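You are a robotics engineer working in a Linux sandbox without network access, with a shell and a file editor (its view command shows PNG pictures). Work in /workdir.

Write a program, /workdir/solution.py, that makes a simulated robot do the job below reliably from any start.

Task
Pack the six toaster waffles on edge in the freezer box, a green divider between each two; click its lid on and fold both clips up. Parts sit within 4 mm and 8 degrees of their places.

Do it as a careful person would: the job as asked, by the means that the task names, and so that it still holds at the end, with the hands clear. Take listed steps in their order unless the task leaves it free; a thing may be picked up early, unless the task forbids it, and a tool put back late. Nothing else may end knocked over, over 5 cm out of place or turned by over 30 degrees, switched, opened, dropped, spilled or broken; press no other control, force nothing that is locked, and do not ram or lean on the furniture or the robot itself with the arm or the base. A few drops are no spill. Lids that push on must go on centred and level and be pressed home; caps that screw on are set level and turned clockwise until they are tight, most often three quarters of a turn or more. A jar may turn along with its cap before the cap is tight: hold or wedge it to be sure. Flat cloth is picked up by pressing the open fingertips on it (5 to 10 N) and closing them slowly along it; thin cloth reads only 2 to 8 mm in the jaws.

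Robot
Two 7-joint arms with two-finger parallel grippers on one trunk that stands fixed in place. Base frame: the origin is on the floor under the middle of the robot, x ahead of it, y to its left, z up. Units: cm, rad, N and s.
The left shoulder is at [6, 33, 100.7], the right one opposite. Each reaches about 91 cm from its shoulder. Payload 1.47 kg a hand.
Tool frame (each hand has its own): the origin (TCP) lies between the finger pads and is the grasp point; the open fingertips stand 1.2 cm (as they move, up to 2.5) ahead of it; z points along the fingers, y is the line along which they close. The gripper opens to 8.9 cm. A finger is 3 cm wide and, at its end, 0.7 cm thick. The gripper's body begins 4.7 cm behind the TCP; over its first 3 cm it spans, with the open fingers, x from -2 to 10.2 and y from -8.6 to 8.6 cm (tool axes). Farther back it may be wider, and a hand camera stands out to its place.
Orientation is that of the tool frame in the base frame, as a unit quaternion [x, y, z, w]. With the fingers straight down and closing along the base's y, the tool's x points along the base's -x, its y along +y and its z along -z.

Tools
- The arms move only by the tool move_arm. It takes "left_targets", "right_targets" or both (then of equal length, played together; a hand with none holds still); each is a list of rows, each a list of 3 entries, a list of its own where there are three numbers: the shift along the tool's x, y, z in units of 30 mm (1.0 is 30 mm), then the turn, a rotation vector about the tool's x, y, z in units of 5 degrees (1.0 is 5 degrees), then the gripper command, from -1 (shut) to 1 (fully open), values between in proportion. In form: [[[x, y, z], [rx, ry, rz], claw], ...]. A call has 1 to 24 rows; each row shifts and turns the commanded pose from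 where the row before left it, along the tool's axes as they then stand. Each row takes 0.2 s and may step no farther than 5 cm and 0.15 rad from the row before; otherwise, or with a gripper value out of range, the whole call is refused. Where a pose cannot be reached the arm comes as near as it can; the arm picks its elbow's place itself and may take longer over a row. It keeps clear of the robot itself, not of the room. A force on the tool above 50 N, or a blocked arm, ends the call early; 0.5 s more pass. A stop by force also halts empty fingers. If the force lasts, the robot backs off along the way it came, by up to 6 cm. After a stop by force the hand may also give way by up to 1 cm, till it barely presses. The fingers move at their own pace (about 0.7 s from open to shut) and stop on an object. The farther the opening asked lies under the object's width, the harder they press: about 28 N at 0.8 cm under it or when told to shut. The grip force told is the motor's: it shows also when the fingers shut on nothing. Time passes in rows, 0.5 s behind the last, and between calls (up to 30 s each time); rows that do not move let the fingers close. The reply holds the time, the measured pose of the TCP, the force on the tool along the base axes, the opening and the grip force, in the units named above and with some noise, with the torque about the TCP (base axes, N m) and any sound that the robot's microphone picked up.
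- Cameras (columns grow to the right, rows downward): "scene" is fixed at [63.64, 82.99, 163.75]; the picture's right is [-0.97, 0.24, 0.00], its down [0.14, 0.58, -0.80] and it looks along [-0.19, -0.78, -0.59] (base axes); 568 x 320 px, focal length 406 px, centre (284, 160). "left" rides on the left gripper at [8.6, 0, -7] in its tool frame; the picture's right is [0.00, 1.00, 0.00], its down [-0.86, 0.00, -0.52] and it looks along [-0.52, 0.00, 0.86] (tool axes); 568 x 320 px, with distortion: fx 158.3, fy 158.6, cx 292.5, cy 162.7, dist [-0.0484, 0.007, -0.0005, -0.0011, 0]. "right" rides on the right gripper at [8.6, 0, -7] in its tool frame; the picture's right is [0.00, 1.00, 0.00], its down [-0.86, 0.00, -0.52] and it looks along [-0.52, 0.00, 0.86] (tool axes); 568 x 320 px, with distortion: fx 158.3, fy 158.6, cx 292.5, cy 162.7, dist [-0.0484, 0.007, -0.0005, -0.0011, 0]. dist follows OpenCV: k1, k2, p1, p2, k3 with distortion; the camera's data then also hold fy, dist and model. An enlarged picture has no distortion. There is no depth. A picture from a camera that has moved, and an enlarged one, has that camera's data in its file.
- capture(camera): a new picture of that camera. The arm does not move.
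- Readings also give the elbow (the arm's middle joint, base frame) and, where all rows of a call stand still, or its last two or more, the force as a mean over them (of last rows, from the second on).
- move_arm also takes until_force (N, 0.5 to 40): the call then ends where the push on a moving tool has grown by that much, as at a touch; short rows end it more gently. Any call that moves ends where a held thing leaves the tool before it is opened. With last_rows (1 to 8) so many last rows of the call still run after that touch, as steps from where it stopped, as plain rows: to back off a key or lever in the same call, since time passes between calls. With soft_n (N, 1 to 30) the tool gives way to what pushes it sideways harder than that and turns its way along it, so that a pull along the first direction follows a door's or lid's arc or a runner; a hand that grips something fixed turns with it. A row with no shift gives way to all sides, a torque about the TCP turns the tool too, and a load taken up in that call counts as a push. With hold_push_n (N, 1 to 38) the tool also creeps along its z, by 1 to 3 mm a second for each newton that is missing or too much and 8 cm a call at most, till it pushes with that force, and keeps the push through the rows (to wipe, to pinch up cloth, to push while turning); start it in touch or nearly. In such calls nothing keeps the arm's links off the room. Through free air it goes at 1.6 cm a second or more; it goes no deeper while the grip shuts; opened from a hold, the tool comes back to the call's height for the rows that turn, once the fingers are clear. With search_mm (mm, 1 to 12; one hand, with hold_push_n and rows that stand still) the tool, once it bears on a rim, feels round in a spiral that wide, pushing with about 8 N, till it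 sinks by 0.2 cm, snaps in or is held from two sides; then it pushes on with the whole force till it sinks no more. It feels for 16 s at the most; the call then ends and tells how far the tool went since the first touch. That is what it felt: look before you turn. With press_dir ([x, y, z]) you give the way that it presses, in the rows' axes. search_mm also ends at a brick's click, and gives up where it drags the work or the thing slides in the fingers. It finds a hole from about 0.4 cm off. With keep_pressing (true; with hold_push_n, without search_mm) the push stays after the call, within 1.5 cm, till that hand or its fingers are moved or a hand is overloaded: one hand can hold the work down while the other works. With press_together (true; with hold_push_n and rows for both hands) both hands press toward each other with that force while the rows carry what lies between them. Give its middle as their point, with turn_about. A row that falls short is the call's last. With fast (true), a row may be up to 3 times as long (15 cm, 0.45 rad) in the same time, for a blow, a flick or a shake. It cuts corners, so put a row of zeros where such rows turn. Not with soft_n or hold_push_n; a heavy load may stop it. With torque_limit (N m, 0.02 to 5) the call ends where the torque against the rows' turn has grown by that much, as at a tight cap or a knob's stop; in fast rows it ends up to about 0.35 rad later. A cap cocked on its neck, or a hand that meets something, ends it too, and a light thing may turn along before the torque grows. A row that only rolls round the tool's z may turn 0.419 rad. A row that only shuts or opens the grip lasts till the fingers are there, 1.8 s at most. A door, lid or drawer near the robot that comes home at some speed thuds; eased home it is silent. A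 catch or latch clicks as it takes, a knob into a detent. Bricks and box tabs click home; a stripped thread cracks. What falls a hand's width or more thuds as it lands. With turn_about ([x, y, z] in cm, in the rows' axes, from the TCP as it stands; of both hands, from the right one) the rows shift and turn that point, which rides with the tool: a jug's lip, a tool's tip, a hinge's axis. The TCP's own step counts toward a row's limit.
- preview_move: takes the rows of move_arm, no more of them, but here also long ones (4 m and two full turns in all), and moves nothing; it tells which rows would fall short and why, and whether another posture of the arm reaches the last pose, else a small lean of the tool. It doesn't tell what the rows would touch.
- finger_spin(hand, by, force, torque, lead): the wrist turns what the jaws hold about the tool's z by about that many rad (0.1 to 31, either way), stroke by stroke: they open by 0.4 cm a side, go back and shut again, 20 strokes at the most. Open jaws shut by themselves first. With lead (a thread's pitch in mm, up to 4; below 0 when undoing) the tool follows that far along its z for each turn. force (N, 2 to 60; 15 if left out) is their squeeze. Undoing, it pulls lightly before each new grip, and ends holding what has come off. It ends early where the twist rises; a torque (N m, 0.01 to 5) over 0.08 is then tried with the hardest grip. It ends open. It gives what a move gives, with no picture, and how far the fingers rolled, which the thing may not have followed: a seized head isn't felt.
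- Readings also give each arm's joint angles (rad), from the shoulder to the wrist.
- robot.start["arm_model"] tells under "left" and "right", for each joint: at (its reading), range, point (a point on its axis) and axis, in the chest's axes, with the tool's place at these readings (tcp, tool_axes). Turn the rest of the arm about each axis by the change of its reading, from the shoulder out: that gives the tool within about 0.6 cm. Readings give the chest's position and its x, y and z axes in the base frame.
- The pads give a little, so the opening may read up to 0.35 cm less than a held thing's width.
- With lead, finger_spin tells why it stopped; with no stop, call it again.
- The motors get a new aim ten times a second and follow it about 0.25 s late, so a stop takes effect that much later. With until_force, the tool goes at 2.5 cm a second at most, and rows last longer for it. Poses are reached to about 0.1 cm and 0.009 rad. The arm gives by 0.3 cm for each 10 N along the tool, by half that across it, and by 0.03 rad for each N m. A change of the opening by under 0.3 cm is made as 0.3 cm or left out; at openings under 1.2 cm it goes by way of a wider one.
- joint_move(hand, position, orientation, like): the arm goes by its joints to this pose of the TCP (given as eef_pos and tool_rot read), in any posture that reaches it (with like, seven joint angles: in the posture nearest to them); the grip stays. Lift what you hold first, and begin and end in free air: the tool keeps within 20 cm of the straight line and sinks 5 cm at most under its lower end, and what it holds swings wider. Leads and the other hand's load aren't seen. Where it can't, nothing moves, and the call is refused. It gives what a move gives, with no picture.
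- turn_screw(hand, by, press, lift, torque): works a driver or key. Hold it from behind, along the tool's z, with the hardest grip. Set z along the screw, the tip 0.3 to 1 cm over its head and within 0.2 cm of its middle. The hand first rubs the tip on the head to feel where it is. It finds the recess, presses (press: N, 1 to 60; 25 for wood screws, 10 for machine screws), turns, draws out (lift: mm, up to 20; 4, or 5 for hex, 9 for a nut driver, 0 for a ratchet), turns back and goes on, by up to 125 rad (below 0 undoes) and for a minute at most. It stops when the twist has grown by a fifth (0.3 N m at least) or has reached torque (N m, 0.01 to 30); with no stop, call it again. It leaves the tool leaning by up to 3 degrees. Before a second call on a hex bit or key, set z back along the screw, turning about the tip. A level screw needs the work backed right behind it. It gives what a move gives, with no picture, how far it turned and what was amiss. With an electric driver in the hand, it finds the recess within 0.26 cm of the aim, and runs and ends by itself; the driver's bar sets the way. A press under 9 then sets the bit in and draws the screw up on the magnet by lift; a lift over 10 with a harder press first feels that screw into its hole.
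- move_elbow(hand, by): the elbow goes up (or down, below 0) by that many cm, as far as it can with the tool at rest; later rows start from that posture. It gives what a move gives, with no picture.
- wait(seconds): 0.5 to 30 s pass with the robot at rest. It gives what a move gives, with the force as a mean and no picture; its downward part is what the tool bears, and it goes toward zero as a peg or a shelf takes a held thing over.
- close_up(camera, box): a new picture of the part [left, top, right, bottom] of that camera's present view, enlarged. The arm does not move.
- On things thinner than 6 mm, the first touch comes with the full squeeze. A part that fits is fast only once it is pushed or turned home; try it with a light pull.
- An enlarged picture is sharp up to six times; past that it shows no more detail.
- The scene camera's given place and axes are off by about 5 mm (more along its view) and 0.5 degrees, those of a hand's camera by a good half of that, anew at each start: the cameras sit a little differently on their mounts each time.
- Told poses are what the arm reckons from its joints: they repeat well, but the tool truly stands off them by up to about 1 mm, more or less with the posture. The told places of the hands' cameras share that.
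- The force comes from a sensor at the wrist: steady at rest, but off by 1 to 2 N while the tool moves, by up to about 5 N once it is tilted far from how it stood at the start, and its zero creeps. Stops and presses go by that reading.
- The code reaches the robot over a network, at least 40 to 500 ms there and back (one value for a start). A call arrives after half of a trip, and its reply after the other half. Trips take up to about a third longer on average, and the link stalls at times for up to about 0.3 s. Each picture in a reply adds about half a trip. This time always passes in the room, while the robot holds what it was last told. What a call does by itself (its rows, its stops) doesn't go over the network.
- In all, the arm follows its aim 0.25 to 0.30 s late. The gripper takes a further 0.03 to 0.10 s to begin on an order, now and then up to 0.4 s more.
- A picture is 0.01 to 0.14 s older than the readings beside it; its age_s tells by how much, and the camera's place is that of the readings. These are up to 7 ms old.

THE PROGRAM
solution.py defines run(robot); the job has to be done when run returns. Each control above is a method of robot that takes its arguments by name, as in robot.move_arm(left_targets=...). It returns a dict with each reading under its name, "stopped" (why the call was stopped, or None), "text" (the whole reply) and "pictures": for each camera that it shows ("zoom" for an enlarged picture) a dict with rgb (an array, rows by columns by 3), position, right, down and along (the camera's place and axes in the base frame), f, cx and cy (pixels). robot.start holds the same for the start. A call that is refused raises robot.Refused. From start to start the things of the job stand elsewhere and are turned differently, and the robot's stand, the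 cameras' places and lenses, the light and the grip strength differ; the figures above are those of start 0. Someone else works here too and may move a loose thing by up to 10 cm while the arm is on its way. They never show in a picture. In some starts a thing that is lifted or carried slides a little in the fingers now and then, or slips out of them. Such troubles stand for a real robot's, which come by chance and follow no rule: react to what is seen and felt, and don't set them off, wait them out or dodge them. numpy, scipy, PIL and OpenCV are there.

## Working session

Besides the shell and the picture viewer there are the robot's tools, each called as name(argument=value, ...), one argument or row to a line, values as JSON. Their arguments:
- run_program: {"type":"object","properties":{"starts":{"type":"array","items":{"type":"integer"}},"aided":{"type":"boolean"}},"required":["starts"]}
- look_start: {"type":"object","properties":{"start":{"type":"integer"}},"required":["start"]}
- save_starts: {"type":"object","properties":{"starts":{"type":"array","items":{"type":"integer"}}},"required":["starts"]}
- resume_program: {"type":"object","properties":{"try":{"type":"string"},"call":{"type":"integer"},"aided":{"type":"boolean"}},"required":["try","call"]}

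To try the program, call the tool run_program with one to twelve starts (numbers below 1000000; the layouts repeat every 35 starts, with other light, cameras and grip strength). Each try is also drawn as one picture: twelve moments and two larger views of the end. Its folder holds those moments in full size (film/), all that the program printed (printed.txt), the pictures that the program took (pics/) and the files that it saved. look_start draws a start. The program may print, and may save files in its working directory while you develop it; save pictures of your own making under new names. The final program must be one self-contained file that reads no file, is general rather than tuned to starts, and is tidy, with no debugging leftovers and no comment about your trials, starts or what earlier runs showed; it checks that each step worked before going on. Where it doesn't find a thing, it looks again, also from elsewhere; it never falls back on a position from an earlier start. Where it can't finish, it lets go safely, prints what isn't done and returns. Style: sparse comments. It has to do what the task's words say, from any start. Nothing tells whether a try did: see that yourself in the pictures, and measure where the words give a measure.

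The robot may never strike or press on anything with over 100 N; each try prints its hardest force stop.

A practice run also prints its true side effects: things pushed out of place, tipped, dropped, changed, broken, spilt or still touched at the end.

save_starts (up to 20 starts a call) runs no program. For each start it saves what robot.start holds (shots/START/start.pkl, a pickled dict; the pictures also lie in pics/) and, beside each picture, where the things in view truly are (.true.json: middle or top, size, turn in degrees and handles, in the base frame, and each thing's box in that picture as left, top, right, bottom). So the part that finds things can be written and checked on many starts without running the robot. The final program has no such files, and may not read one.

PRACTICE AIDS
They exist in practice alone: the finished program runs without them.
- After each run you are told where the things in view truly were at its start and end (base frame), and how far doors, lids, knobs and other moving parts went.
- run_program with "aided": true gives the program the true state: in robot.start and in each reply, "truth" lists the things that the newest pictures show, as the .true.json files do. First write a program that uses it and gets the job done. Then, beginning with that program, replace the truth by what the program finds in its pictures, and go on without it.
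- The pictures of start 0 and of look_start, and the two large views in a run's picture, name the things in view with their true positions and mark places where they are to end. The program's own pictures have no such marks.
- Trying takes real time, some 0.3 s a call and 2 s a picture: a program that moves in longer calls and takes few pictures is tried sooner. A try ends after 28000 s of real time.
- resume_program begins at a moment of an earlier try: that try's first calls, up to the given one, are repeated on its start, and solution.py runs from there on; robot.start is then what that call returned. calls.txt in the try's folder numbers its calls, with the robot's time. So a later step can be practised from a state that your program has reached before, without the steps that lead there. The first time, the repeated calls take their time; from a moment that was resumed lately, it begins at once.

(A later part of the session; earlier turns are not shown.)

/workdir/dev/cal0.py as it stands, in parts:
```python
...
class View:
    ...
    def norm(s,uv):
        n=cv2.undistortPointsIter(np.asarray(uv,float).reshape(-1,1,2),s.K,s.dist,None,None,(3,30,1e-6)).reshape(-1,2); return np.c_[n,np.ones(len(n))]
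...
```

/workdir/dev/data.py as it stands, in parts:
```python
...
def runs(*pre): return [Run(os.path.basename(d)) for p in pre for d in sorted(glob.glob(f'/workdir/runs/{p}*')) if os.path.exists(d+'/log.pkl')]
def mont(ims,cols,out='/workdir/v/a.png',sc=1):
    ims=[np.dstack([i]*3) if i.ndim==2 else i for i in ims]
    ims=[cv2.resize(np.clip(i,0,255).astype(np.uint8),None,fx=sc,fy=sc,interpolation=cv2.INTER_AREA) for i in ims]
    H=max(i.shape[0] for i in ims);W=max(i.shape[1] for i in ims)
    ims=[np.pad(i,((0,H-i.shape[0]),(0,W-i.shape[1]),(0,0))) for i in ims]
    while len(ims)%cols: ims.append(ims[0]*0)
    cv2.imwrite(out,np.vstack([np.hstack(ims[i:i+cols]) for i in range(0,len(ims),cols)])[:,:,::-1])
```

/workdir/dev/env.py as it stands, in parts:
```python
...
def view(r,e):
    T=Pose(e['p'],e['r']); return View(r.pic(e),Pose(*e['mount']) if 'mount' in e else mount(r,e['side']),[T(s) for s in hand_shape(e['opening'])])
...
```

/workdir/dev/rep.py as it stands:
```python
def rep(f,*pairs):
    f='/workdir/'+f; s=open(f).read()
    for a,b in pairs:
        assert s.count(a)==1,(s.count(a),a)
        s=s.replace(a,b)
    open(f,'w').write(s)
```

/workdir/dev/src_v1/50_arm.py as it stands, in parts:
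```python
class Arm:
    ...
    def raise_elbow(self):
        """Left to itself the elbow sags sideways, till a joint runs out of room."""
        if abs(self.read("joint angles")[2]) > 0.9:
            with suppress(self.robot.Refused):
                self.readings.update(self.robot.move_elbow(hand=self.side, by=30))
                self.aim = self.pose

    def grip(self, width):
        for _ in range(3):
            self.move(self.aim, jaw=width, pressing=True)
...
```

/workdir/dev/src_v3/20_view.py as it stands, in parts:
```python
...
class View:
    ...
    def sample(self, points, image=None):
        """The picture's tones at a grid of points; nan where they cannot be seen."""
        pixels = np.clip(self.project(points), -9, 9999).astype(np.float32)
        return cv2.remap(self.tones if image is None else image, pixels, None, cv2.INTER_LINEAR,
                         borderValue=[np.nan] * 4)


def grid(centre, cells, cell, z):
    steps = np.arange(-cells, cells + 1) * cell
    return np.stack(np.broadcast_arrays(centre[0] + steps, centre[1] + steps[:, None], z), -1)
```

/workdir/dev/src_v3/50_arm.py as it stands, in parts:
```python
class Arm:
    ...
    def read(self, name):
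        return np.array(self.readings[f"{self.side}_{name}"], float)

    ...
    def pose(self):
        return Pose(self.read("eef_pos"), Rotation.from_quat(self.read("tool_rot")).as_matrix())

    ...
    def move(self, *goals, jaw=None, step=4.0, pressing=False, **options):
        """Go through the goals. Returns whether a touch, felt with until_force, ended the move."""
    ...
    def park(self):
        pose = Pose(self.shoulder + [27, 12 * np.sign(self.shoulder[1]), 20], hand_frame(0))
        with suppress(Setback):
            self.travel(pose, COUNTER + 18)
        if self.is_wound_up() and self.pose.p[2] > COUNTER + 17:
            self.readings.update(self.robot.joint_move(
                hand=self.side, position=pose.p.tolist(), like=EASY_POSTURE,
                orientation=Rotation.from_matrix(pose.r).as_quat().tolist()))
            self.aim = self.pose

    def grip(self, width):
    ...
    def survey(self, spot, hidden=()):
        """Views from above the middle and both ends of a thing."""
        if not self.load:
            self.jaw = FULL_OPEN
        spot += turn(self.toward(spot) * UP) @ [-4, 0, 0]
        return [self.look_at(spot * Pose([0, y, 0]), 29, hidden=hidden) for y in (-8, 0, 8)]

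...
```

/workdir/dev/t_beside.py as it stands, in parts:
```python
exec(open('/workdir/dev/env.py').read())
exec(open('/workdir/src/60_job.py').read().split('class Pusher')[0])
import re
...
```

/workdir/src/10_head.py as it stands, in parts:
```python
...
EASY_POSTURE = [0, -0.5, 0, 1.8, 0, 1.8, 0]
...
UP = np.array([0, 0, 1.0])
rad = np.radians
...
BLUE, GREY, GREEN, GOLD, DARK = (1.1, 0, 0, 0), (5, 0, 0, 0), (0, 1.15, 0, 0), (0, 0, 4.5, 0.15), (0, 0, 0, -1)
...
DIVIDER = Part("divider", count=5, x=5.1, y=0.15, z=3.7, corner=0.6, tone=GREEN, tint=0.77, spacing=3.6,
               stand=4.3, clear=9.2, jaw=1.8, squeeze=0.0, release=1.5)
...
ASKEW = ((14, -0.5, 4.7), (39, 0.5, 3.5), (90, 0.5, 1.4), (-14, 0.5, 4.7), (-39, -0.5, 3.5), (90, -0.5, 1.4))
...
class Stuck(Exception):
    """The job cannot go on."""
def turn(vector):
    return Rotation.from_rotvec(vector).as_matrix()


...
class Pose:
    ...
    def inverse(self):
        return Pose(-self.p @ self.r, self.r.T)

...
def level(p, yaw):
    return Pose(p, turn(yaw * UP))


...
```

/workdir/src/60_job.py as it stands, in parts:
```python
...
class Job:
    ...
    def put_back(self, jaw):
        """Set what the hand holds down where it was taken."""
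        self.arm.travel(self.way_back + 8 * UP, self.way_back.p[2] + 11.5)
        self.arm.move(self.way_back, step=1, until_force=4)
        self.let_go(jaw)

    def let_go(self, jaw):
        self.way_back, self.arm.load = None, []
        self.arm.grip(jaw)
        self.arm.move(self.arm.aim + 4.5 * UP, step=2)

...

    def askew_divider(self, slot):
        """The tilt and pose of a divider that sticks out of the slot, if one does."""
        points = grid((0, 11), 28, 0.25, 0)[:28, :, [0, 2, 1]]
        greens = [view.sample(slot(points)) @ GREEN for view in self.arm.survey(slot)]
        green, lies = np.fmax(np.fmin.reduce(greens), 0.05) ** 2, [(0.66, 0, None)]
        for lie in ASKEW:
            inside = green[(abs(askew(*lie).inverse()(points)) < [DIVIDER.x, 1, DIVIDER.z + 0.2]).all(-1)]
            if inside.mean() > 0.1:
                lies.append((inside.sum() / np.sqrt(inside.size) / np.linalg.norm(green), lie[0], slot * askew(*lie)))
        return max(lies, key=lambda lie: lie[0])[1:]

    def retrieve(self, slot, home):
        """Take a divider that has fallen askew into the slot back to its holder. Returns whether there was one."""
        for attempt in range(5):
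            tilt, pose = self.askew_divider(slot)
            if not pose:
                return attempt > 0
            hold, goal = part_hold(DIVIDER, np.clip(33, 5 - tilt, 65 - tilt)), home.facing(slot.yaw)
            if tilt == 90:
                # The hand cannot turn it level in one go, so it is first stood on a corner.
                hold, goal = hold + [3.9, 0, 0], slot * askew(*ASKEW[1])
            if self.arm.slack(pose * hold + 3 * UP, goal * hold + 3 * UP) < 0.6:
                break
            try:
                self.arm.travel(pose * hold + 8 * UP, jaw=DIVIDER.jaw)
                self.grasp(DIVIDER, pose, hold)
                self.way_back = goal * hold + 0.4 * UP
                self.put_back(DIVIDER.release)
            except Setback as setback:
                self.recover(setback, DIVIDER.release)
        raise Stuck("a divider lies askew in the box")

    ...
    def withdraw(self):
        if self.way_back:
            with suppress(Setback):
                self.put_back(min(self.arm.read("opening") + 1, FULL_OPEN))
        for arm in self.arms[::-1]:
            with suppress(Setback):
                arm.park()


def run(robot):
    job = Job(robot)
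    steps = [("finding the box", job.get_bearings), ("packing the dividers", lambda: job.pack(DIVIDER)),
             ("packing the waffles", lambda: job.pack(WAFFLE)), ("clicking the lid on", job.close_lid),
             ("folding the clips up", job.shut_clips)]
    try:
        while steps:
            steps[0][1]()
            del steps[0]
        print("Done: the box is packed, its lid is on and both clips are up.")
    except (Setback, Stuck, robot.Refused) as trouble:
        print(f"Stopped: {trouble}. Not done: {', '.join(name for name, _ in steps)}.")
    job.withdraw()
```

run_program(
  starts=[2034,2030,2015,2016,2008],
  aided=true,
)

```text
start 2034: the program ran to its end; ended at 610 s after 372 calls; force stops 0; side effects: none; picture: runs/025_start2034/film.png
truly, at the start (base frame, cm): freezer box middle [57.7, -21.5, 94.3], turned -47.0 degrees; divider middle [41.4, -19.8, 95.3], turned -32.0 degrees; divider middle [43.3, -16.7, 95.3], turned -32.0 degrees; divider middle [45.2, -13.6, 95.3], turned -32.0 degrees; divider middle [47.1, -10.6, 95.3], turned -32.0 degrees; divider middle [49.0, -7.5, 95.3], turned -32.0 degrees; toaster waffle middle [29.0, -10.0, 96.7], turned -45.0 degrees; toaster waffle middle [31.6, -7.3, 96.7], turned -45.0 degrees; toaster waffle middle [34.2, -4.7, 96.7], turned -45.0 degrees; toaster waffle middle [36.9, -2.1, 96.7], turned -45.0 degrees; toaster waffle middle [39.5, 0.5, 96.7], turned -45.0 degrees; toaster waffle middle [42.1, 3.1, 96.7], turned -45.0 degrees; freezer box lid middle [68.3, -36.2, 94.5], turned -59.0 degrees; toast rack middle [35.5, -3.4, 93.2], turned -45.0 degrees; batter bowl middle [52.8, 13.0, 95.5], turned -135.0 degrees; divider holder middle [45.2, -13.6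, 92.4], turned -32.0 degrees
truly, at the end (base frame, cm): freezer box middle [57.7, -21.6, 94.3], turned -47.0 degrees; divider middle [62.1, -17.3, 95.1], turned -46.0 degrees; divider middle [59.9, -19.5, 95.1], turned -47.0 degrees; divider middle [57.7, -21.6, 95.1], turned -46.0 degrees; divider middle [55.5, -23.7, 95.1], turned -47.0 degrees; divider middle [53.2, -25.9, 95.1], turned -46.0 degrees; toaster waffle middle [29.0, -10.0, 96.7], turned -45.0 degrees; toaster waffle middle [31.6, -7.3, 96.7], turned -45.0 degrees; toaster waffle middle [34.2, -4.7, 96.7], turned -45.0 degrees; toaster waffle middle [36.9, -2.1, 96.7], turned -45.0 degrees; toaster waffle middle [39.5, 0.5, 96.7], turned -45.0 degrees; toaster waffle middle [42.1, 3.1, 96.7], turned -45.0 degrees; freezer box lid middle [57.7, -21.6, 100.7], turned -46.0 degrees; right box clip middle [61.9, -26.1, 97.4], turned to 0.0 degrees (shut 0.0, open 90.0); left box clip middle [53.4, -17.1, 97.4], turned to -0.0 degrees (shut 0.0, open 90.0); divider holder middle [45.7, -13.0, 92.4], turned -31.0 degrees
truly, parts that move: left box clip turns from 0 (shut) to 90 (open) degrees: 90 at the start, -0 to 90 on the way, -0 at the end; right box clip turns from 0 (shut) to 90 (open) degrees: 90 at the start, 0 to 90 on the way, 0 at the end
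Trying again: DROP -0.6
Trying again: DROP 0.3
Trying again: DROP 1
Trying again: DROP 2
Trying again: the lid is not where it was
Trying again: DROP lid
open? 0 (0, 0) 0 True
open? 1 (45, 45) 0 True
open? 0 (0, 0) 0 False
open? 1 (45, 45) 0 False
Done

start 2030: the program ran to its end; ended at 264 s after 176 calls; force stops 0; side effects: none; picture: runs/025_start2030/film.png
truly, at the start (base frame, cm): freezer box middle [60.1, -22.3, 94.3], turned -38.0 degrees; divider middle [46.8, -12.5, 95.3], turned -39.0 degrees; divider middle [49.0, -9.7, 95.3], turned -39.0 degrees; divider middle [51.3, -6.8, 95.3], turned -39.0 degrees; divider middle [53.5, -4.0, 95.3], turned -39.0 degrees; divider middle [55.7, -1.2, 95.3], turned -39.0 degrees; toaster waffle middle [32.7, -5.3, 96.7], turned -49.0 degrees; toaster waffle middle [35.5, -2.9, 96.7], turned -49.0 degrees; toaster waffle middle [38.3, -0.4, 96.7], turned -49.0 degrees; toaster waffle middle [41.1, 2.0, 96.7], turned -49.0 degrees; toaster waffle middle [43.9, 4.4, 96.7], turned -49.0 degrees; toaster waffle middle [46.7, 6.8, 96.7], turned -49.0 degrees; freezer box lid middle [78.6, -36.2, 94.5], turned -116.0 degrees; left box clip middle [53.9, -17.6, 95.9], turned to 90.0 degrees (shut 0.0, open 90.0); toast rack middle [39.7, 0.8, 93.2], turned -49.0 degrees; divider holder middle [51.3, -6.8, 92.4], turned -39.0 degrees
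truly, at the end (base frame, cm): freezer box middle [60.1, -22.3, 94.3], turned -37.0 degrees; divider middle [63.9, -17.4, 95.1], turned -37.0 degrees; divider middle [44.2, -15.4, 92.6], turned -39.0 degrees; divider middle [51.2, -6.9, 95.3], turned -39.0 degrees; divider middle [53.4, -4.1, 95.3], turned -39.0 degrees; divider middle [55.7, -1.3, 95.3], turned -39.0 degrees; toaster waffle middle [32.7, -5.3, 96.7], turned -49.0 degrees; toaster waffle middle [35.5, -2.9, 96.7], turned -49.0 degrees; toaster waffle middle [38.3, -0.4, 96.7], turned -49.0 degrees; toaster waffle middle [41.1, 2.0, 96.7], turned -49.0 degrees; toaster waffle middle [43.9, 4.4, 96.7], turned -49.0 degrees; toaster waffle middle [46.7, 6.8, 96.7], turned -49.0 degrees; freezer box lid middle [78.6, -36.2, 94.5], turned -116.0 degrees; left box clip middle [53.9, -17.6, 95.9], turned to 90.0 degrees (shut 0.0, open 90.0); batter bowl middle [56.4, 16.5, 95.5], turned -135.0 degrees
truly, parts that move: left box clip turns from 0 (shut) to 90 (open) degrees: 90 at the start, 90 to 90 on the way, 90 at the end; right box clip turns from 0 (shut) to 90 (open) degrees: 90 at the start, 90 to 90 on the way, 90 at the end
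Trying again: DROP -0.6
Trying again: DROP 0.3
Stopped only 3 of the 4 dividers still to be packed stand ready

start 2015: the program ran to its end; ended at 524 s after 331 calls; force stops 0; side effects: none; picture: runs/025_start2015/film.png
truly, at the start (base frame, cm): freezer box middle [65.4, -31.2, 94.3], turned -50.0 degrees; divider middle [47.3, -26.8, 95.3], turned -54.0 degrees; divider middle [50.2, -24.7, 95.3], turned -54.0 degrees; divider middle [53.1, -22.6, 95.3], turned -54.0 degrees; divider middle [56.0, -20.4, 95.3], turned -54.0 degrees; divider middle [58.9, -18.3, 95.3], turned -54.0 degrees; toaster waffle middle [36.3, -18.1, 96.7], turned -46.0 degrees; toaster waffle middle [39.0, -15.6, 96.7], turned -46.0 degrees; toaster waffle middle [41.7, -13.0, 96.7], turned -46.0 degrees; toaster waffle middle [44.3, -10.5, 96.7], turned -46.0 degrees; toaster waffle middle [47.0, -7.9, 96.7], turned -46.0 degrees; toaster waffle middle [49.7, -5.3, 96.7], turned -46.0 degrees; freezer box lid middle [78.0, -45.1, 94.5], turned 149.0 degrees; toast rack middle [43.0, -11.7, 93.2], turned -46.0 degrees; batter bowl middle [59.9, 5.9, 95.5], turned -135.0 degrees; divider holder middle [53.1, -22.6, 92.4], turned -54.0 degrees
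truly, at the end (base frame, cm): freezer box middle [65.6, -31.2, 94.3], turned -51.0 degrees; divider middle [70.9, -27.3, 96.5], turned 16.0 degrees; divider middle [68.1, -29.3, 95.1], turned -51.0 degrees; divider middle [65.6, -31.3, 95.1], turned -51.0 degrees; divider middle [60.9, -35.2, 95.1], turned -51.0 degrees; toaster waffle middle [36.3, -18.1, 96.7], turned -46.0 degrees; toaster waffle middle [39.0, -15.6, 96.7], turned -46.0 degrees; toaster waffle middle [41.7, -13.0, 96.7], turned -46.0 degrees; toaster waffle middle [44.3, -10.5, 96.7], turned -46.0 degrees; toaster waffle middle [47.0, -7.9, 96.7], turned -46.0 degrees; toaster waffle middle [49.7, -5.3, 96.7], turned -46.0 degrees; freezer box lid middle [65.6, -31.2, 100.7], turned 129.0 degrees; left box clip middle [61.7, -26.4, 97.4], turned to -0.0 degrees (shut 0.0, open 90.0); divider holder middle [53.6, -22.3, 92.4], turned -55.0 degrees; toast rack middle [43.0, -11.7, 93.2], turned -46.0 degrees
truly, parts that move: left box clip turns from 0 (shut) to 90 (open) degrees: 90 at the start, -0 to 90 on the way, -0 at the end; right box clip turns from 0 (shut) to 90 (open) degrees: 90 at the start, -0 to 90 on the way, -0 at the end
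Trying again: DROP -0.6
Trying again: DROP 0.3
Trying again: DROP 1
Trying again: DROP 2
Trying again: stopped in row 1 (right hand): the held thing left the tool; the commanded pose is now the measured one
Trying again: DROP lid
open? 0 (0, 0) 15 True
open? 1 (35, 35) 0 True
Done

start 2016: the program ran to its end; ended at 192 s after 117 calls; force stops 0; side effects: none; picture: runs/025_start2016/film.png
truly, at the start (base frame, cm): freezer box middle [58.2, -27.3, 94.3], turned -44.0 degrees; divider middle [40.2, -17.8, 95.3], turned -48.0 degrees; divider middle [42.9, -15.4, 95.3], turned -48.0 degrees; divider middle [45.6, -13.0, 95.3], turned -48.0 degrees; divider middle [48.3, -10.6, 95.3], turned -48.0 degrees; divider middle [50.9, -8.2, 95.3], turned -48.0 degrees; toaster waffle middle [29.4, -11.2, 96.7], turned -45.0 degrees; toaster waffle middle [32.0, -8.6, 96.7], turned -45.0 degrees; toaster waffle middle [34.6, -6.0, 96.7], turned -45.0 degrees; toaster waffle middle [37.3, -3.4, 96.7], turned -45.0 degrees; toaster waffle middle [39.9, -0.8, 96.7], turned -45.0 degrees; toaster waffle middle [42.5, 1.8, 96.7], turned -45.0 degrees; freezer box lid middle [76.9, -42.1, 94.5], turned 55.0 degrees; toast rack middle [36.0, -4.7, 93.2], turned -45.0 degrees; batter bowl middle [52.8, 13.0, 95.5], turned -135.0 degrees; divider holder middle [45.6, -13.0, 92.4], turned -48.0 degrees
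truly, at the end (base frame, cm): freezer box middle [58.3, -27.2, 94.3], turned -44.0 degrees; divider middle [40.3, -17.6, 95.3], turned -48.0 degrees; divider middle [43.1, -15.3, 95.3], turned -49.0 degrees; divider middle [45.7, -12.9, 95.3], turned -49.0 degrees; divider middle [48.4, -10.5, 95.3], turned -49.0 degrees; divider middle [51.1, -8.1, 95.3], turned -49.0 degrees; toaster waffle middle [29.4, -11.2, 96.7], turned -45.0 degrees; toaster waffle middle [32.0, -8.6, 96.7], turned -45.0 degrees; toaster waffle middle [34.6, -6.0, 96.7], turned -45.0 degrees; toaster waffle middle [37.3, -3.4, 96.7], turned -45.0 degrees; toaster waffle middle [39.9, -0.8, 96.7], turned -45.0 degrees; toaster waffle middle [42.5, 1.8, 96.7], turned -45.0 degrees; freezer box lid middle [76.9, -42.1, 94.5], turned 55.0 degrees; left box clip middle [52.6, -21.8, 95.9], turned to 90.0 degrees (shut 0.0, open 90.0); right box clip middle [63.9, -32.6, 95.9], turned to 90.0 degrees (shut 0.0, open 90.0); divider holder middle [45.8, -12.9, 92.4], turned -48.0 degrees
truly, parts that move: left box clip turns from 0 (shut) to 90 (open) degrees: 90 at the start, 90 to 90 on the way, 90 at the end; right box clip turns from 0 (shut) to 90 (open) degrees: 90 at the start, 90 to 90 on the way, 90 at the end
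Trying again: stopped in row 4 (right hand): the held thing left the tool; the commanded pose is now the measured one
Trying again: DROP -0.6
Trying again: the fingers missed a divider
Trying again: the fingers missed a divider
Trying again: the fingers missed a divider
Trying again: the fingers missed a divider
Stopped a divider lies askew in the box

start 2008: the program ran to its end; ended at 990 s after 574 calls; force stops 0; side effects: none; picture: runs/025_start2008/film.png
truly, at the start (base frame, cm): freezer box middle [64.8, -24.1, 94.3], turned -28.0 degrees; divider middle [48.2, -17.4, 95.3], turned -46.0 degrees; divider middle [50.8, -14.9, 95.3], turned -46.0 degrees; divider middle [53.4, -12.4, 95.3], turned -46.0 degrees; divider middle [56.0, -9.9, 95.3], turned -46.0 degrees; divider middle [58.6, -7.4, 95.3], turned -46.0 degrees; toaster waffle middle [37.7, -10.2, 96.7], turned -43.0 degrees; toaster waffle middle [40.3, -7.5, 96.7], turned -43.0 degrees; toaster waffle middle [42.8, -4.8, 96.7], turned -43.0 degrees; toaster waffle middle [45.3, -2.1, 96.7], turned -43.0 degrees; toaster waffle middle [47.9, 0.6, 96.7], turned -43.0 degrees; toaster waffle middle [50.4, 3.3, 96.7], turned -43.0 degrees; freezer box lid middle [85.7, -40.2, 94.5], turned 36.0 degrees; toast rack middle [44.1, -3.5, 93.2], turned -43.0 degrees; left box clip middle [57.9, -20.4, 95.9], turned to 90.0 degrees (shut 0.0, open 90.0); divider holder middle [53.4, -12.4, 92.4], turned -46.0 degrees
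truly, at the end (base frame, cm): freezer box middle [61.0, -24.8, 94.3], turned -33.0 degrees; divider middle [64.4, -19.6, 95.1], turned -33.0 degrees; divider middle [62.7, -22.2, 95.1], turned -33.0 degrees; divider middle [60.9, -24.8, 95.1], turned -33.0 degrees; divider middle [57.9, -29.5, 94.7], turned -123.0 degrees; divider middle [57.9, -7.8, 95.3], turned -45.0 degrees; toaster waffle middle [37.7, -10.2, 96.7], turned -43.0 degrees; toaster waffle middle [40.3, -7.5, 96.7], turned -43.0 degrees; toaster waffle middle [42.8, -4.8, 96.7], turned -43.0 degrees; toaster waffle middle [45.3, -2.1, 96.7], turned -43.0 degrees; toaster waffle middle [47.9, 0.6, 96.7], turned -43.0 degrees; toaster waffle middle [50.4, 3.3, 96.7], turned -43.0 degrees; freezer box lid middle [85.7, -40.2, 94.5], turned 36.0 degrees; left box clip middle [54.4, -20.6, 95.9], turned to 90.0 degrees (shut 0.0, open 90.0)
truly, parts that move: left box clip turns from 0 (shut) to 90 (open) degrees: 90 at the start, 90 to 90 on the way, 90 at the end; right box clip turns from 0 (shut) to 90 (open) degrees: 90 at the start, 90 to 90 on the way, 90 at the end
Trying again: DROP -0.6
Trying again: DROP 0.3
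Trying again: DROP 1
Trying again: DROP 2
Trying again: a divider would not go in
Trying again: a divider would not go in
Trying again: a divider would not go in
Trying again: a divider would not go in
Trying again: a divider would not go in
Trying again: a divider would not go in
Stopped 1 dividers would not go in
```

```bash
cd /workdir; cat > dev/t_retr.py <<'E'
exec(open('/workdir/dev/env.py').read())
import re
P=lambda s:(lambda w:level([float(x) for x in w[:3]],rad(float(w[3][1:]))))(s.split())
ims=[]
def askew(tilt, x, z): return Pose([x, 0, z], turn([0, -rad(tilt), 0]))
for r in runs(*sys.argv[1:]):
    L=open(r.dir+'/log.txt').read().split('\n'); print(r.name)
    for i,l in enumerate(L):
        if l.startswith('# DROP'): print(' ',l)
        if l.startswith(('# grasp','# put_back')) and 'RAISED' in l or l.startswith('# transfer'): print('     ',l.split()[1],l[-40:])
        if not l.startswith('# askew_divider'): continue
        slot=P(re.findall(r'<(.*?)>',l)[0])
        K=[int(m.split()[-1]) for m in L[:i] if ' pic ' in m][-3:]
        E=[[e for e in r.log if e.get('note') and e['pic']==k][0] for k in K]; e=E[1]
        D=[(slot.inverse()(np.add(t['centre'],[0,0,.1])),t) for t in e['truth'] if t['name']=='divider']
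        p,t=min(D,key=lambda d:np.hypot(d[0][0],d[0][1]))
        points = grid((0, 11), 28, 0.25, 0)[:28, :, [0, 2, 1]]
        greens = [view(r,e).sample(slot(points)) @ GREEN for e in E]
        green=np.fmax(np.fmin.reduce(greens), 0.05) ** 2; S=[]
        for lie in ASKEW:
            inside = green[(abs(askew(*lie).inverse()(points)) < [DIVIDER.x, 1, DIVIDER.z + 0.2]).all(-1)]
            S.append((inside.sum() / np.sqrt(inside.size) / np.linalg.norm(green),inside.mean(),lie[0]))
        ims.append(np.pad(cv2.resize(green[::-1]**.5*220,None,fx=3,fy=3),2,constant_values=128))
        print('   ',len(ims)-1,'pic',K[0],'true',p.round(1),t.get('tilt'),' seen',['%.2f %.2f %d'%x for x in sorted(S)[::-1][:2]])
mont(ims,6)
E
rm -f v/a.png; python dev/t_retr.py 025
```

```text
025_start2008
  # DROP -0.6
    0 pic 13 true [-0.6  0.2  4.7] 13  seen ['0.95 0.54 14', '0.85 0.48 -14']
    1 pic 16 true [-13.5   5.7   0.2] 0  seen ['0.70 0.00 14', '0.70 0.00 -14']
      transfer .0>) (-6.20 -3.10 0.00 3.10 6.20)) -> ()
      transfer  (-6.20 -3.10 0.00 3.10 6.20)) -> (6.20)
  # DROP 0.3
    2 pic 27 true [-0.2  0.3  1.4] 90  seen ['0.92 0.48 90', '0.88 0.46 90']
    3 pic 30 true [0.5 0.2 3.5] 40  seen ['0.95 0.65 39', '0.82 0.47 14']
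    4 pic 33 true [-0.1  3.2 -0. ] 0  seen ['0.70 0.00 14', '0.70 0.00 -14']
      transfer .1 t0.0>) (-6.20 -3.10 0.00 3.10)) -> ()
      transfer 0.0>) (-6.20 -3.10 0.00 3.10)) -> (3.10)
  # DROP 1
    5 pic 44 true [-0.4  0.2  4.5] 7  seen ['0.94 0.66 14', '0.82 0.57 -14']
    6 pic 47 true [-0.1  3.1 -0. ] 0  seen ['0.24 0.00 14', '0.23 0.00 -14']
      transfer  y-45.1 t0.0>) (-6.20 -3.10 0.00)) -> ()
      transfer 5.1 t0.0>) (-6.20 -3.10 0.00)) -> (0.00)
  # DROP 2
    7 pic 58 true [-0.3 -2.4 -0.3] 90  seen ['0.57 0.53 14', '0.55 0.51 -14']
      transfer  y-45.1 t0.0>) (-6.20 -3.10)) -> (-3.10)
      transfer # transfer ( divider () (-6.20)) -> ()
      transfer # transfer ( divider () (-6.20)) -> ()
      transfer # transfer ( divider () (-6.20)) -> ()
      transfer # transfer ( divider () (-6.20)) -> ()
      transfer # transfer ( divider () (-6.20)) -> ()
      transfer # transfer ( divider () (-6.20)) -> ()
025_start2015
  # DROP -0.6
    8 pic 16 true [ 0.2 -0.1  1.4] 90  seen ['0.66 0.24 90', '0.65 0.24 90']
      transfer  (-6.20 -3.10 0.00 3.10 6.20)) -> (6.20)
  # DROP 0.3
    9 pic 22 true [-1.1 -0.1  1.4] 90  seen ['0.70 0.32 90', '0.70 0.23 -39']
    10 pic 25 true [ 0.6 -0.1  3.5] 40  seen ['0.82 0.37 39', '0.73 0.29 14']
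    11 pic 28 true [0.2 3.1 1.4] 90  seen ['0.70 0.00 14', '0.70 0.00 -14']
      transfer .0 t0.0>) (-6.20 -3.10 0.00 3.10)) -> ()
      transfer 0.0>) (-6.20 -3.10 0.00 3.10)) -> (3.10)
  # DROP 1
    12 pic 39 true [ 0.6 -0.1  3.5] 41  seen ['0.79 0.37 39', '0.67 0.26 -14']
    13 pic 42 true [ 0.   3.1 -0. ] 0  seen ['0.24 0.00 -14', '0.21 0.00 39']
      transfer  y-54.0 t0.0>) (-6.20 -3.10 0.00)) -> ()
      transfer 4.0 t0.0>) (-6.20 -3.10 0.00)) -> (0.00)
  # DROP 2
    14 pic 53 true [ 0.4 -0.   3.5] 38  seen ['0.77 0.31 39', '0.73 0.25 14']
    15 pic 56 true [-0.   3.1 -0. ] 0  seen ['0.70 0.00 14', '0.70 0.00 -14']
      transfer 95.40 y-54.0 t0.0>) (-6.20 -3.10)) -> ()
      transfer  y-54.0 t0.0>) (-6.20 -3.10)) -> (-3.10)
      transfer # transfer ( divider () (-6.20)) -> ()
      transfer ransfer ( divider () (-6.20)) -> (-6.20)
025_start2016
      grasp commanded pose is now the measured one')
      transfer .0>) (-6.20 -3.10 0.00 3.10 6.20)) -> ()
  # DROP -0.6
    16 pic 20 true [-0.5 -0.1  4.6] 16  seen ['0.96 0.96 14', '0.83 0.83 -14']
    17 pic 23 true [-18.4   2.6   0.2] 0  seen ['0.81 0.14 90', '0.79 0.13 90']
      grasp  Setback('the fingers missed a divider')
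    18 pic 26 true [-18.4   2.6   0.2] 0  seen ['0.78 0.13 90', '0.76 0.12 90']
      grasp  Setback('the fingers missed a divider')
    19 pic 29 true [-18.4   2.6   0.2] 0  seen ['0.80 0.13 90', '0.77 0.13 90']
      grasp  Setback('the fingers missed a divider')
    20 pic 32 true [-18.4   2.6   0.2] 0  seen ['0.80 0.13 90', '0.77 0.13 90']
      grasp  Setback('the fingers missed a divider')
      transfer Stuck('a divider lies askew in the box')
025_start2030
  # DROP -0.6
    21 pic 16 true [-0.9 -0.   1.4] 90  seen ['0.85 0.63 90', '0.80 0.44 -39']
    22 pic 19 true [ 0.4 -0.   3.6] 35  seen ['0.88 0.68 39', '0.85 0.56 14']
    23 pic 22 true [-16.3   0.7   0.2] 0  seen ['0.64 0.01 90', '0.64 0.01 90']
      transfer .0>) (-6.20 -3.10 0.00 3.10 6.20)) -> ()
      transfer  (-6.20 -3.10 0.00 3.10 6.20)) -> (6.20)
  # DROP 0.3
    24 pic 33 true [-0.5 -0.   1.4] 90  seen ['0.86 0.69 90', '0.82 0.49 -39']
    25 pic 36 true [ 0.5 -0.   3.5] 37  seen ['0.93 0.77 39', '0.85 0.60 14']
    26 pic 39 true [ 0.2  3.1 -0. ] 0  seen ['0.68 0.02 -39', '0.68 0.01 -14']
      transfer .9 t0.0>) (-6.20 -3.10 0.00 3.10)) -> ()
025_start2034
  # DROP -0.6
    27 pic 16 true [-0.5 -0.   4.8] 9  seen ['0.94 0.66 14', '0.84 0.59 -14']
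    28 pic 19 true [-16.3  -3.2   0.2] 0  seen ['0.70 0.00 14', '0.70 0.00 -14']
      transfer .0>) (-6.20 -3.10 0.00 3.10 6.20)) -> ()
      transfer  (-6.20 -3.10 0.00 3.10 6.20)) -> (6.20)
  # DROP 0.3
    29 pic 30 true [-0.9  0.1  1.4] 90  seen ['0.88 0.53 90', '0.78 0.35 -39']
    30 pic 33 true [0.4 0.1 3.5] 38  seen ['0.95 0.68 39', '0.82 0.50 14']
    31 pic 36 true [ 0.  3. -0.] 0  seen ['0.69 0.00 -14', '0.68 0.00 14']
      transfer .2 t0.0>) (-6.20 -3.10 0.00 3.10)) -> ()
      transfer 0.0>) (-6.20 -3.10 0.00 3.10)) -> (3.10)
  # DROP 1
    32 pic 47 true [-0.6 -0.   4.6] 16  seen ['0.93 0.73 14', '0.78 0.72 -39']
    33 pic 50 true [-0.1  3.  -0. ] 0  seen ['0.27 0.00 -14', '0.25 0.00 14']
      transfer  y-31.2 t0.0>) (-6.20 -3.10 0.00)) -> ()
      transfer 1.2 t0.0>) (-6.20 -3.10 0.00)) -> (0.00)
  # DROP 2
    34 pic 64 true [-0.2 -0.  -0. ] 0  seen ['0.50 0.12 90', '0.50 0.11 90']
      transfer  y-31.2 t0.0>) (-6.20 -3.10)) -> (-3.10)
      transfer ransfer ( divider () (-6.20)) -> (-6.20)
```

View /workdir/v/a.png

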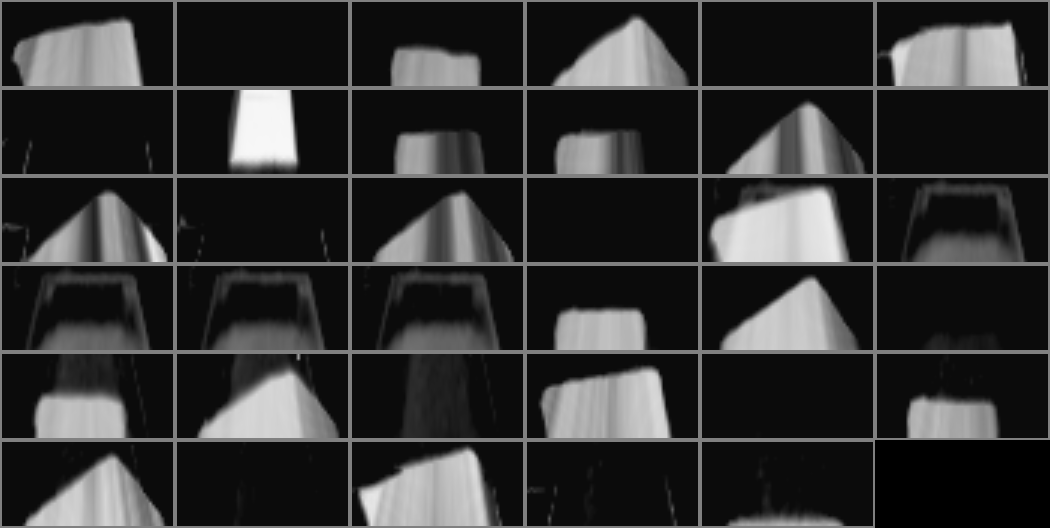

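```bash
cd /workdir && n=$(grep -n "pic 38$" runs/025_start2030/log.txt | cut -d: -f1); sed -n "$((n)),$((n+22))p" runs/025_start2030/log.txt | sed 's/ q\[[^]]*\]//' | cut -c1-200; echo; grep -h -B4 "^# let_go" runs/025*/log.txt | grep -B3 -A1 "STOP" | sed 's/ q\[[^]]*\]//' | grep STOP | cut -c1-120; grep "^# next_transfer\|^# sight_part" runs/025_start2030/log.txt | cut -c1-300
```

```text
130 capture {'camera': 'right'} pic 38
# askew_divider ( <61.88 -19.77 95.20 y-37.2 t0.0>) -> (39 <62.28 -20.08 98.70 y-37.2 t39.0>)
131 t209.1 move_ r n12 p[60.18, -18.5, 108.94] F[0.0, -0.4, 0.8] o1.83/0.0  
132 t213.0 move_ r n3 p[60.2, -18.48, 100.9] F[-0.1, -0.1, 1.0] o1.83/0.1  
133 t214.1 move_ r n1 p[60.21, -18.49, 100.91] F[0.2, 0.0, 1.1] o0.27/24.5  
# take_up ( <62.28 -20.08 98.70 y-37.2 t39.0> ) -> <-0.63 0.01 3.36 y0.2 t25.9>
134 t215.7 move_ r n4 p[60.18, -18.47, 104.43] F[-0.3, 0.0, 0.1] o0.27/25.1  
# grasp ( divider <62.28 -20.08 98.70 y-37.2 t39.0> <-0.68 0.00 3.37 y0.0 t26.0>) -> <-0.63 0.00 3.36 y0.0 t26.0>
135 t218.2 move_ r n8 p[48.46, -8.95, 107.13] F[0.4, -0.3, 0.1] o0.27/24.9  
136 t221.7 move_ r n8 p[48.63, -9.03, 101.06] F[-0.6, 0.2, 0.9] o0.27/24.9  STOP in row 8 (right hand): the force on the tool changed by as much as was asked; the commanded pose now l
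137 t222.8 move_ r n1 p[48.63, -9.03, 101.05] F[-0.4, 0.0, -0.2] o1.47/0.0  
138 t224.1 move_ r n3 p[48.54, -9.0, 105.59] F[0.0, 0.2, 0.2] o1.47/0.0  
# let_go ( 1.50) -> None
# put_back ( 1.50) -> None
139 t226.1 move_ r n7 p[52.15, -27.12, 113.97] F[0.4, -0.1, 0.2] o8.85/0.0  
140 capture {'camera': 'right'} pic 39
141 t227.6 move_ r n2 p[57.1, -20.89, 113.93] F[0.2, 0.3, -0.4] o8.85/0.1  
142 capture {'camera': 'right'} pic 40
143 t229.8 move_ r n2 p[61.9, -14.7, 114.02] F[0.2, -0.1, 0.0] o8.85/0.1  
144 capture {'camera': 'right'} pic 41
# askew_divider ( <61.88 -19.77 95.20 y-37.2 t0.0>) -> (0 None)
# retrieve ( <61.88 -19.77 95.20 y-37.2 t0.0> <49.03 -9.48 95.40 y-38.9 t0.0>) -> True
# transfer ( divider (<55.63 -1.08 95.40 y-38.9 t0.0> <51.23 -6.68 95.40 y-38.9 t0.0> <53.43 -3.88 95.40 y-38.9 t0.0>) (-6.20 -3.10 0.00 3.10)) -> ()

170 t284.1 move_ r n9 p[52.65, -12.19, 99.81] F[0.8, 0.3, 1.2] o0.28/24.7  STOP in row 9 (right hand): the force on the 
68 t109.7 move_ r n9 p[39.67, -16.88, 101.46] F[-0.1, -0.5, -1.3] o0.28/24.5  STOP in row 8 (right hand): the force on t
69 t115.7 move_ r n9 p[46.24, -11.86, 99.67] F[0.1, 0.4, 0.8] o0.27/24.5  STOP in row 9 (right hand): the force on the t
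136 t221.7 move_ r n8 p[48.63, -9.03, 101.06] F[-0.6, 0.2, 0.9] o0.27/24.9  STOP in row 8 (right hand): the force on the
122 t211.3 move_ r n9 p[42.78, -16.16, 101.26] F[0.6, -1.0, 0.0] o0.27/25.0  STOP in row 8 (right hand): the force on th
177 t300.1 move_ r n9 p[44.65, -13.18, 101.45] F[0.3, -0.7, 0.1] o0.27/25.1  STOP in row 8 (right hand): the force on th
# next_transfer ( divider (<48.97 -9.48 95.40 y-38.9 t0.0> <51.23 -6.68 95.40 y-38.9 t0.0> <53.49 -3.88 95.40 y-38.9 t0.0> <55.75 -1.08 95.40 y-38.9 t0.0>) (-6.20 -3.10 0.00 3.10 6.20)) -> (right <-0.40 0.00 3.47 y0.0 t15.0> <46.71 -12.28 95.40 y-38.9 t0.0> 6.20)
# sight_part ( divider <46.71 -12.28 95.40 y-38.9 t0.0>) -> <46.62 -12.29 95.40 y-38.4 t0.0>
# next_transfer ( divider (<55.63 -1.08 95.40 y-38.9 t0.0> <51.23 -6.68 95.40 y-38.9 t0.0> <53.43 -3.88 95.40 y-38.9 t0.0> <49.03 -9.48 95.40 y-38.9 t0.0>) (-6.20 -3.10 0.00 3.10 6.20)) -> (right <-0.40 0.00 3.47 y0.0 t15.0> <46.43 -12.28 95.40 y-38.9 t0.0> 6.20)
# sight_part ( divider <46.43 -12.28 95.40 y-38.9 t0.0>) -> <46.35 -12.30 95.40 y-38.8 t0.0>
# next_transfer ( divider (<55.63 -1.08 95.40 y-38.9 t0.0> <51.23 -6.68 95.40 y-38.9 t0.0> <53.43 -3.88 95.40 y-38.9 t0.0>) (-6.20 -3.10 0.00 3.10)) -> (right <-0.40 0.00 3.47 y0.0 t15.0> <49.03 -9.48 95.40 y-38.9 t0.0> 3.10)
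# sight_part ( divider <49.03 -9.48 95.40 y-38.9 t0.0>) -> <48.80 -9.55 95.40 y-38.2 t0.0>
```

```bash
cd /workdir && python - <<'E'
exec(open('dev/rep.py').read())
rep('src/60_job.py',
("""        self.arm.move(self.way_back, step=1, until_force=4)
        self.let_go(jaw)
""","""        for aside in (0, 0.2, -0.2, 0.4, -0.4, 0):
            place = self.way_back * Pose([0, aside, 0])
            self.arm.move(place + 3 * UP, place, step=1, until_force=4)
            if self.arm.pose.p[2] - place.p[2] < 1.4:
                break
        self.let_go(jaw)
"""),
("[(0.66, 0, None)]","[(0.6, 0, None)]"),
("if inside.mean() > 0.1:","if np.quantile(inside, 0.75) > 0.28:"))
s=open('dev/t_retr.py').read().replace('inside.mean()','np.quantile(inside,.75)'); open('dev/t_retr.py','w').write(s)
E
python dev/t_retr.py 025 | grep " pic " | awk '{$2="";$3="";print}' | cut -c1-70
```

```text
0   true [-0.6 0.2 4.7] 13 seen ['0.95 0.63 14', '0.85 0.63 -14']
1   true [-13.5 5.7 0.2] 0 seen ['0.70 0.00 14', '0.70 0.00 -14']
2   true [-0.2 0.3 1.4] 90 seen ['0.92 0.57 90', '0.88 0.57 90']
3   true [0.5 0.2 3.5] 40 seen ['0.95 0.78 39', '0.82 0.76 14']
4   true [-0.1 3.2 -0. ] 0 seen ['0.70 0.00 14', '0.70 0.00 -14']
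5   true [-0.4 0.2 4.5] 7 seen ['0.94 0.78 14', '0.82 0.75 -14']
6   true [-0.1 3.1 -0. ] 0 seen ['0.24 0.00 14', '0.23 0.00 -14']
7   true [-0.3 -2.4 -0.3] 90 seen ['0.57 1.25 14', '0.55 1.25 -14']
8   true [ 0.2 -0.1 1.4] 90 seen ['0.66 0.49 90', '0.65 0.49 90']
9   true [-1.1 -0.1 1.4] 90 seen ['0.70 0.54 90', '0.70 0.49 -39']
10   true [ 0.6 -0.1 3.5] 40 seen ['0.82 0.65 39', '0.73 0.58 14']
11   true [0.2 3.1 1.4] 90 seen ['0.70 0.00 14', '0.70 0.00 -14']
12   true [ 0.6 -0.1 3.5] 41 seen ['0.79 0.55 39', '0.67 0.51 -14']
13   true [ 0. 3.1 -0. ] 0 seen ['0.24 0.00 -14', '0.21 0.00 39']
14   true [ 0.4 -0. 3.5] 38 seen ['0.77 0.56 39', '0.73 0.51 14']
15   true [-0. 3.1 -0. ] 0 seen ['0.70 0.00 14', '0.70 0.00 -14']
16   true [-0.5 -0.1 4.6] 16 seen ['0.96 1.04 14', '0.83 1.03 -14']
17   true [-18.4 2.6 0.2] 0 seen ['0.81 0.21 90', '0.79 0.21 90']
18   true [-18.4 2.6 0.2] 0 seen ['0.78 0.20 90', '0.76 0.20 90']
19   true [-18.4 2.6 0.2] 0 seen ['0.80 0.20 90', '0.77 0.20 90']
20   true [-18.4 2.6 0.2] 0 seen ['0.80 0.21 90', '0.77 0.21 90']
21   true [-0.9 -0. 1.4] 90 seen ['0.85 0.73 90', '0.80 0.69 -39']
22   true [ 0.4 -0. 3.6] 35 seen ['0.88 0.83 39', '0.85 0.82 14']
23   true [-16.3 0.7 0.2] 0 seen ['0.64 0.01 90', '0.64 0.01 90']
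24   true [-0.5 -0. 1.4] 90 seen ['0.86 0.76 90', '0.82 0.75 -39']
25   true [ 0.5 -0. 3.5] 37 seen ['0.93 0.92 39', '0.85 0.92 14']
26   true [ 0.2 3.1 -0. ] 0 seen ['0.68 0.03 -39', '0.68 0.02 -14']
27   true [-0.5 -0. 4.8] 9 seen ['0.94 0.79 14', '0.84 0.76 -14']
28   true [-16.3 -3.2 0.2] 0 seen ['0.70 0.00 14', '0.70 0.00 -14']
29   true [-0.9 0.1 1.4] 90 seen ['0.88 0.64 90', '0.78 0.59 -39']
30   true [0.4 0.1 3.5] 38 seen ['0.95 0.84 39', '0.82 0.81 14']
31   true [ 0. 3. -0.] 0 seen ['0.69 0.00 -14', '0.68 0.00 14']
32   true [-0.6 -0. 4.6] 16 seen ['0.93 0.81 14', '0.78 0.79 -39']
33   true [-0.1 3. -0. ] 0 seen ['0.27 0.00 -14', '0.25 0.00 14']
34   true [-0.2 -0. -0. ] 0 seen ['0.50 0.16 90', '0.50 0.16 90']
```

```bash
cd /workdir && python - <<'E'
exec(open('dev/rep.py').read())
s=open('src/60_job.py').read()
a=s.index('    def askew_divider('); b=s.index('    def retrieve(')
s=s[:a]+'''    def askew_lie(self, slot):
        """How a divider that sticks out of the slot lies, if one does."""
        points = grid((0, 11), 28, 0.25, 0)[:28, :, [0, 2, 1]]
        greens = [view.sample(slot(points)) @ GREEN for view in self.arm.survey(slot)]
        green, lies = np.fmax(np.fmin.reduce(greens), 0.05) ** 2, []
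        for lie in ASKEW:
            inside = green[(abs(askew(*lie).inverse()(points)) < [DIVIDER.x, 1, DIVIDER.z + 0.2]).all(-1)]
            lies.append((inside.sum() / np.sqrt(inside.size) / np.linalg.norm(green), np.quantile(inside, 0.75), lie))
        likeness, strength, lie = max(lies)
        if strength < 0.35:
            return None
        if likeness < 0.6:
            raise Stuck("a divider lies across the box")
        return lie

'''+s[b:]
open('src/60_job.py','w').write(s)
rep('src/60_job.py',
("""            tilt, pose = self.askew_divider(slot)
            if not pose:
                return attempt > 0
""","""            lie = self.askew_lie(slot)
            if not lie:
                return attempt > 0
            tilt, pose = lie[0], slot * askew(*lie)
"""),
("""        for arm in self.arms[::-1]:
            with suppress(Setback):
                arm.park()
""","""        for arm in self.arms[::-1]:
            arm.park()
"""),
("except (Setback, Stuck, robot.Refused) as trouble:","except (Setback, Stuck, robot.Refused, ValueError, cv2.error) as trouble:"))
rep('src/50_arm.py',
("""            self.readings.update(self.robot.joint_move(
                hand=self.side, position=pose.p.tolist(), like=EASY_POSTURE,
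                orientation=Rotation.from_matrix(pose.r).as_quat().tolist()))
            self.aim = self.pose
""","""            with suppress(self.robot.Refused):
                self.readings.update(self.robot.joint_move(
                    hand=self.side, position=pose.p.tolist(), like=EASY_POSTURE,
                    orientation=Rotation.from_matrix(pose.r).as_quat().tolist()))
                self.aim = self.pose
"""))
E
dev/mk.sh
```

```text
1163 solution.py
```

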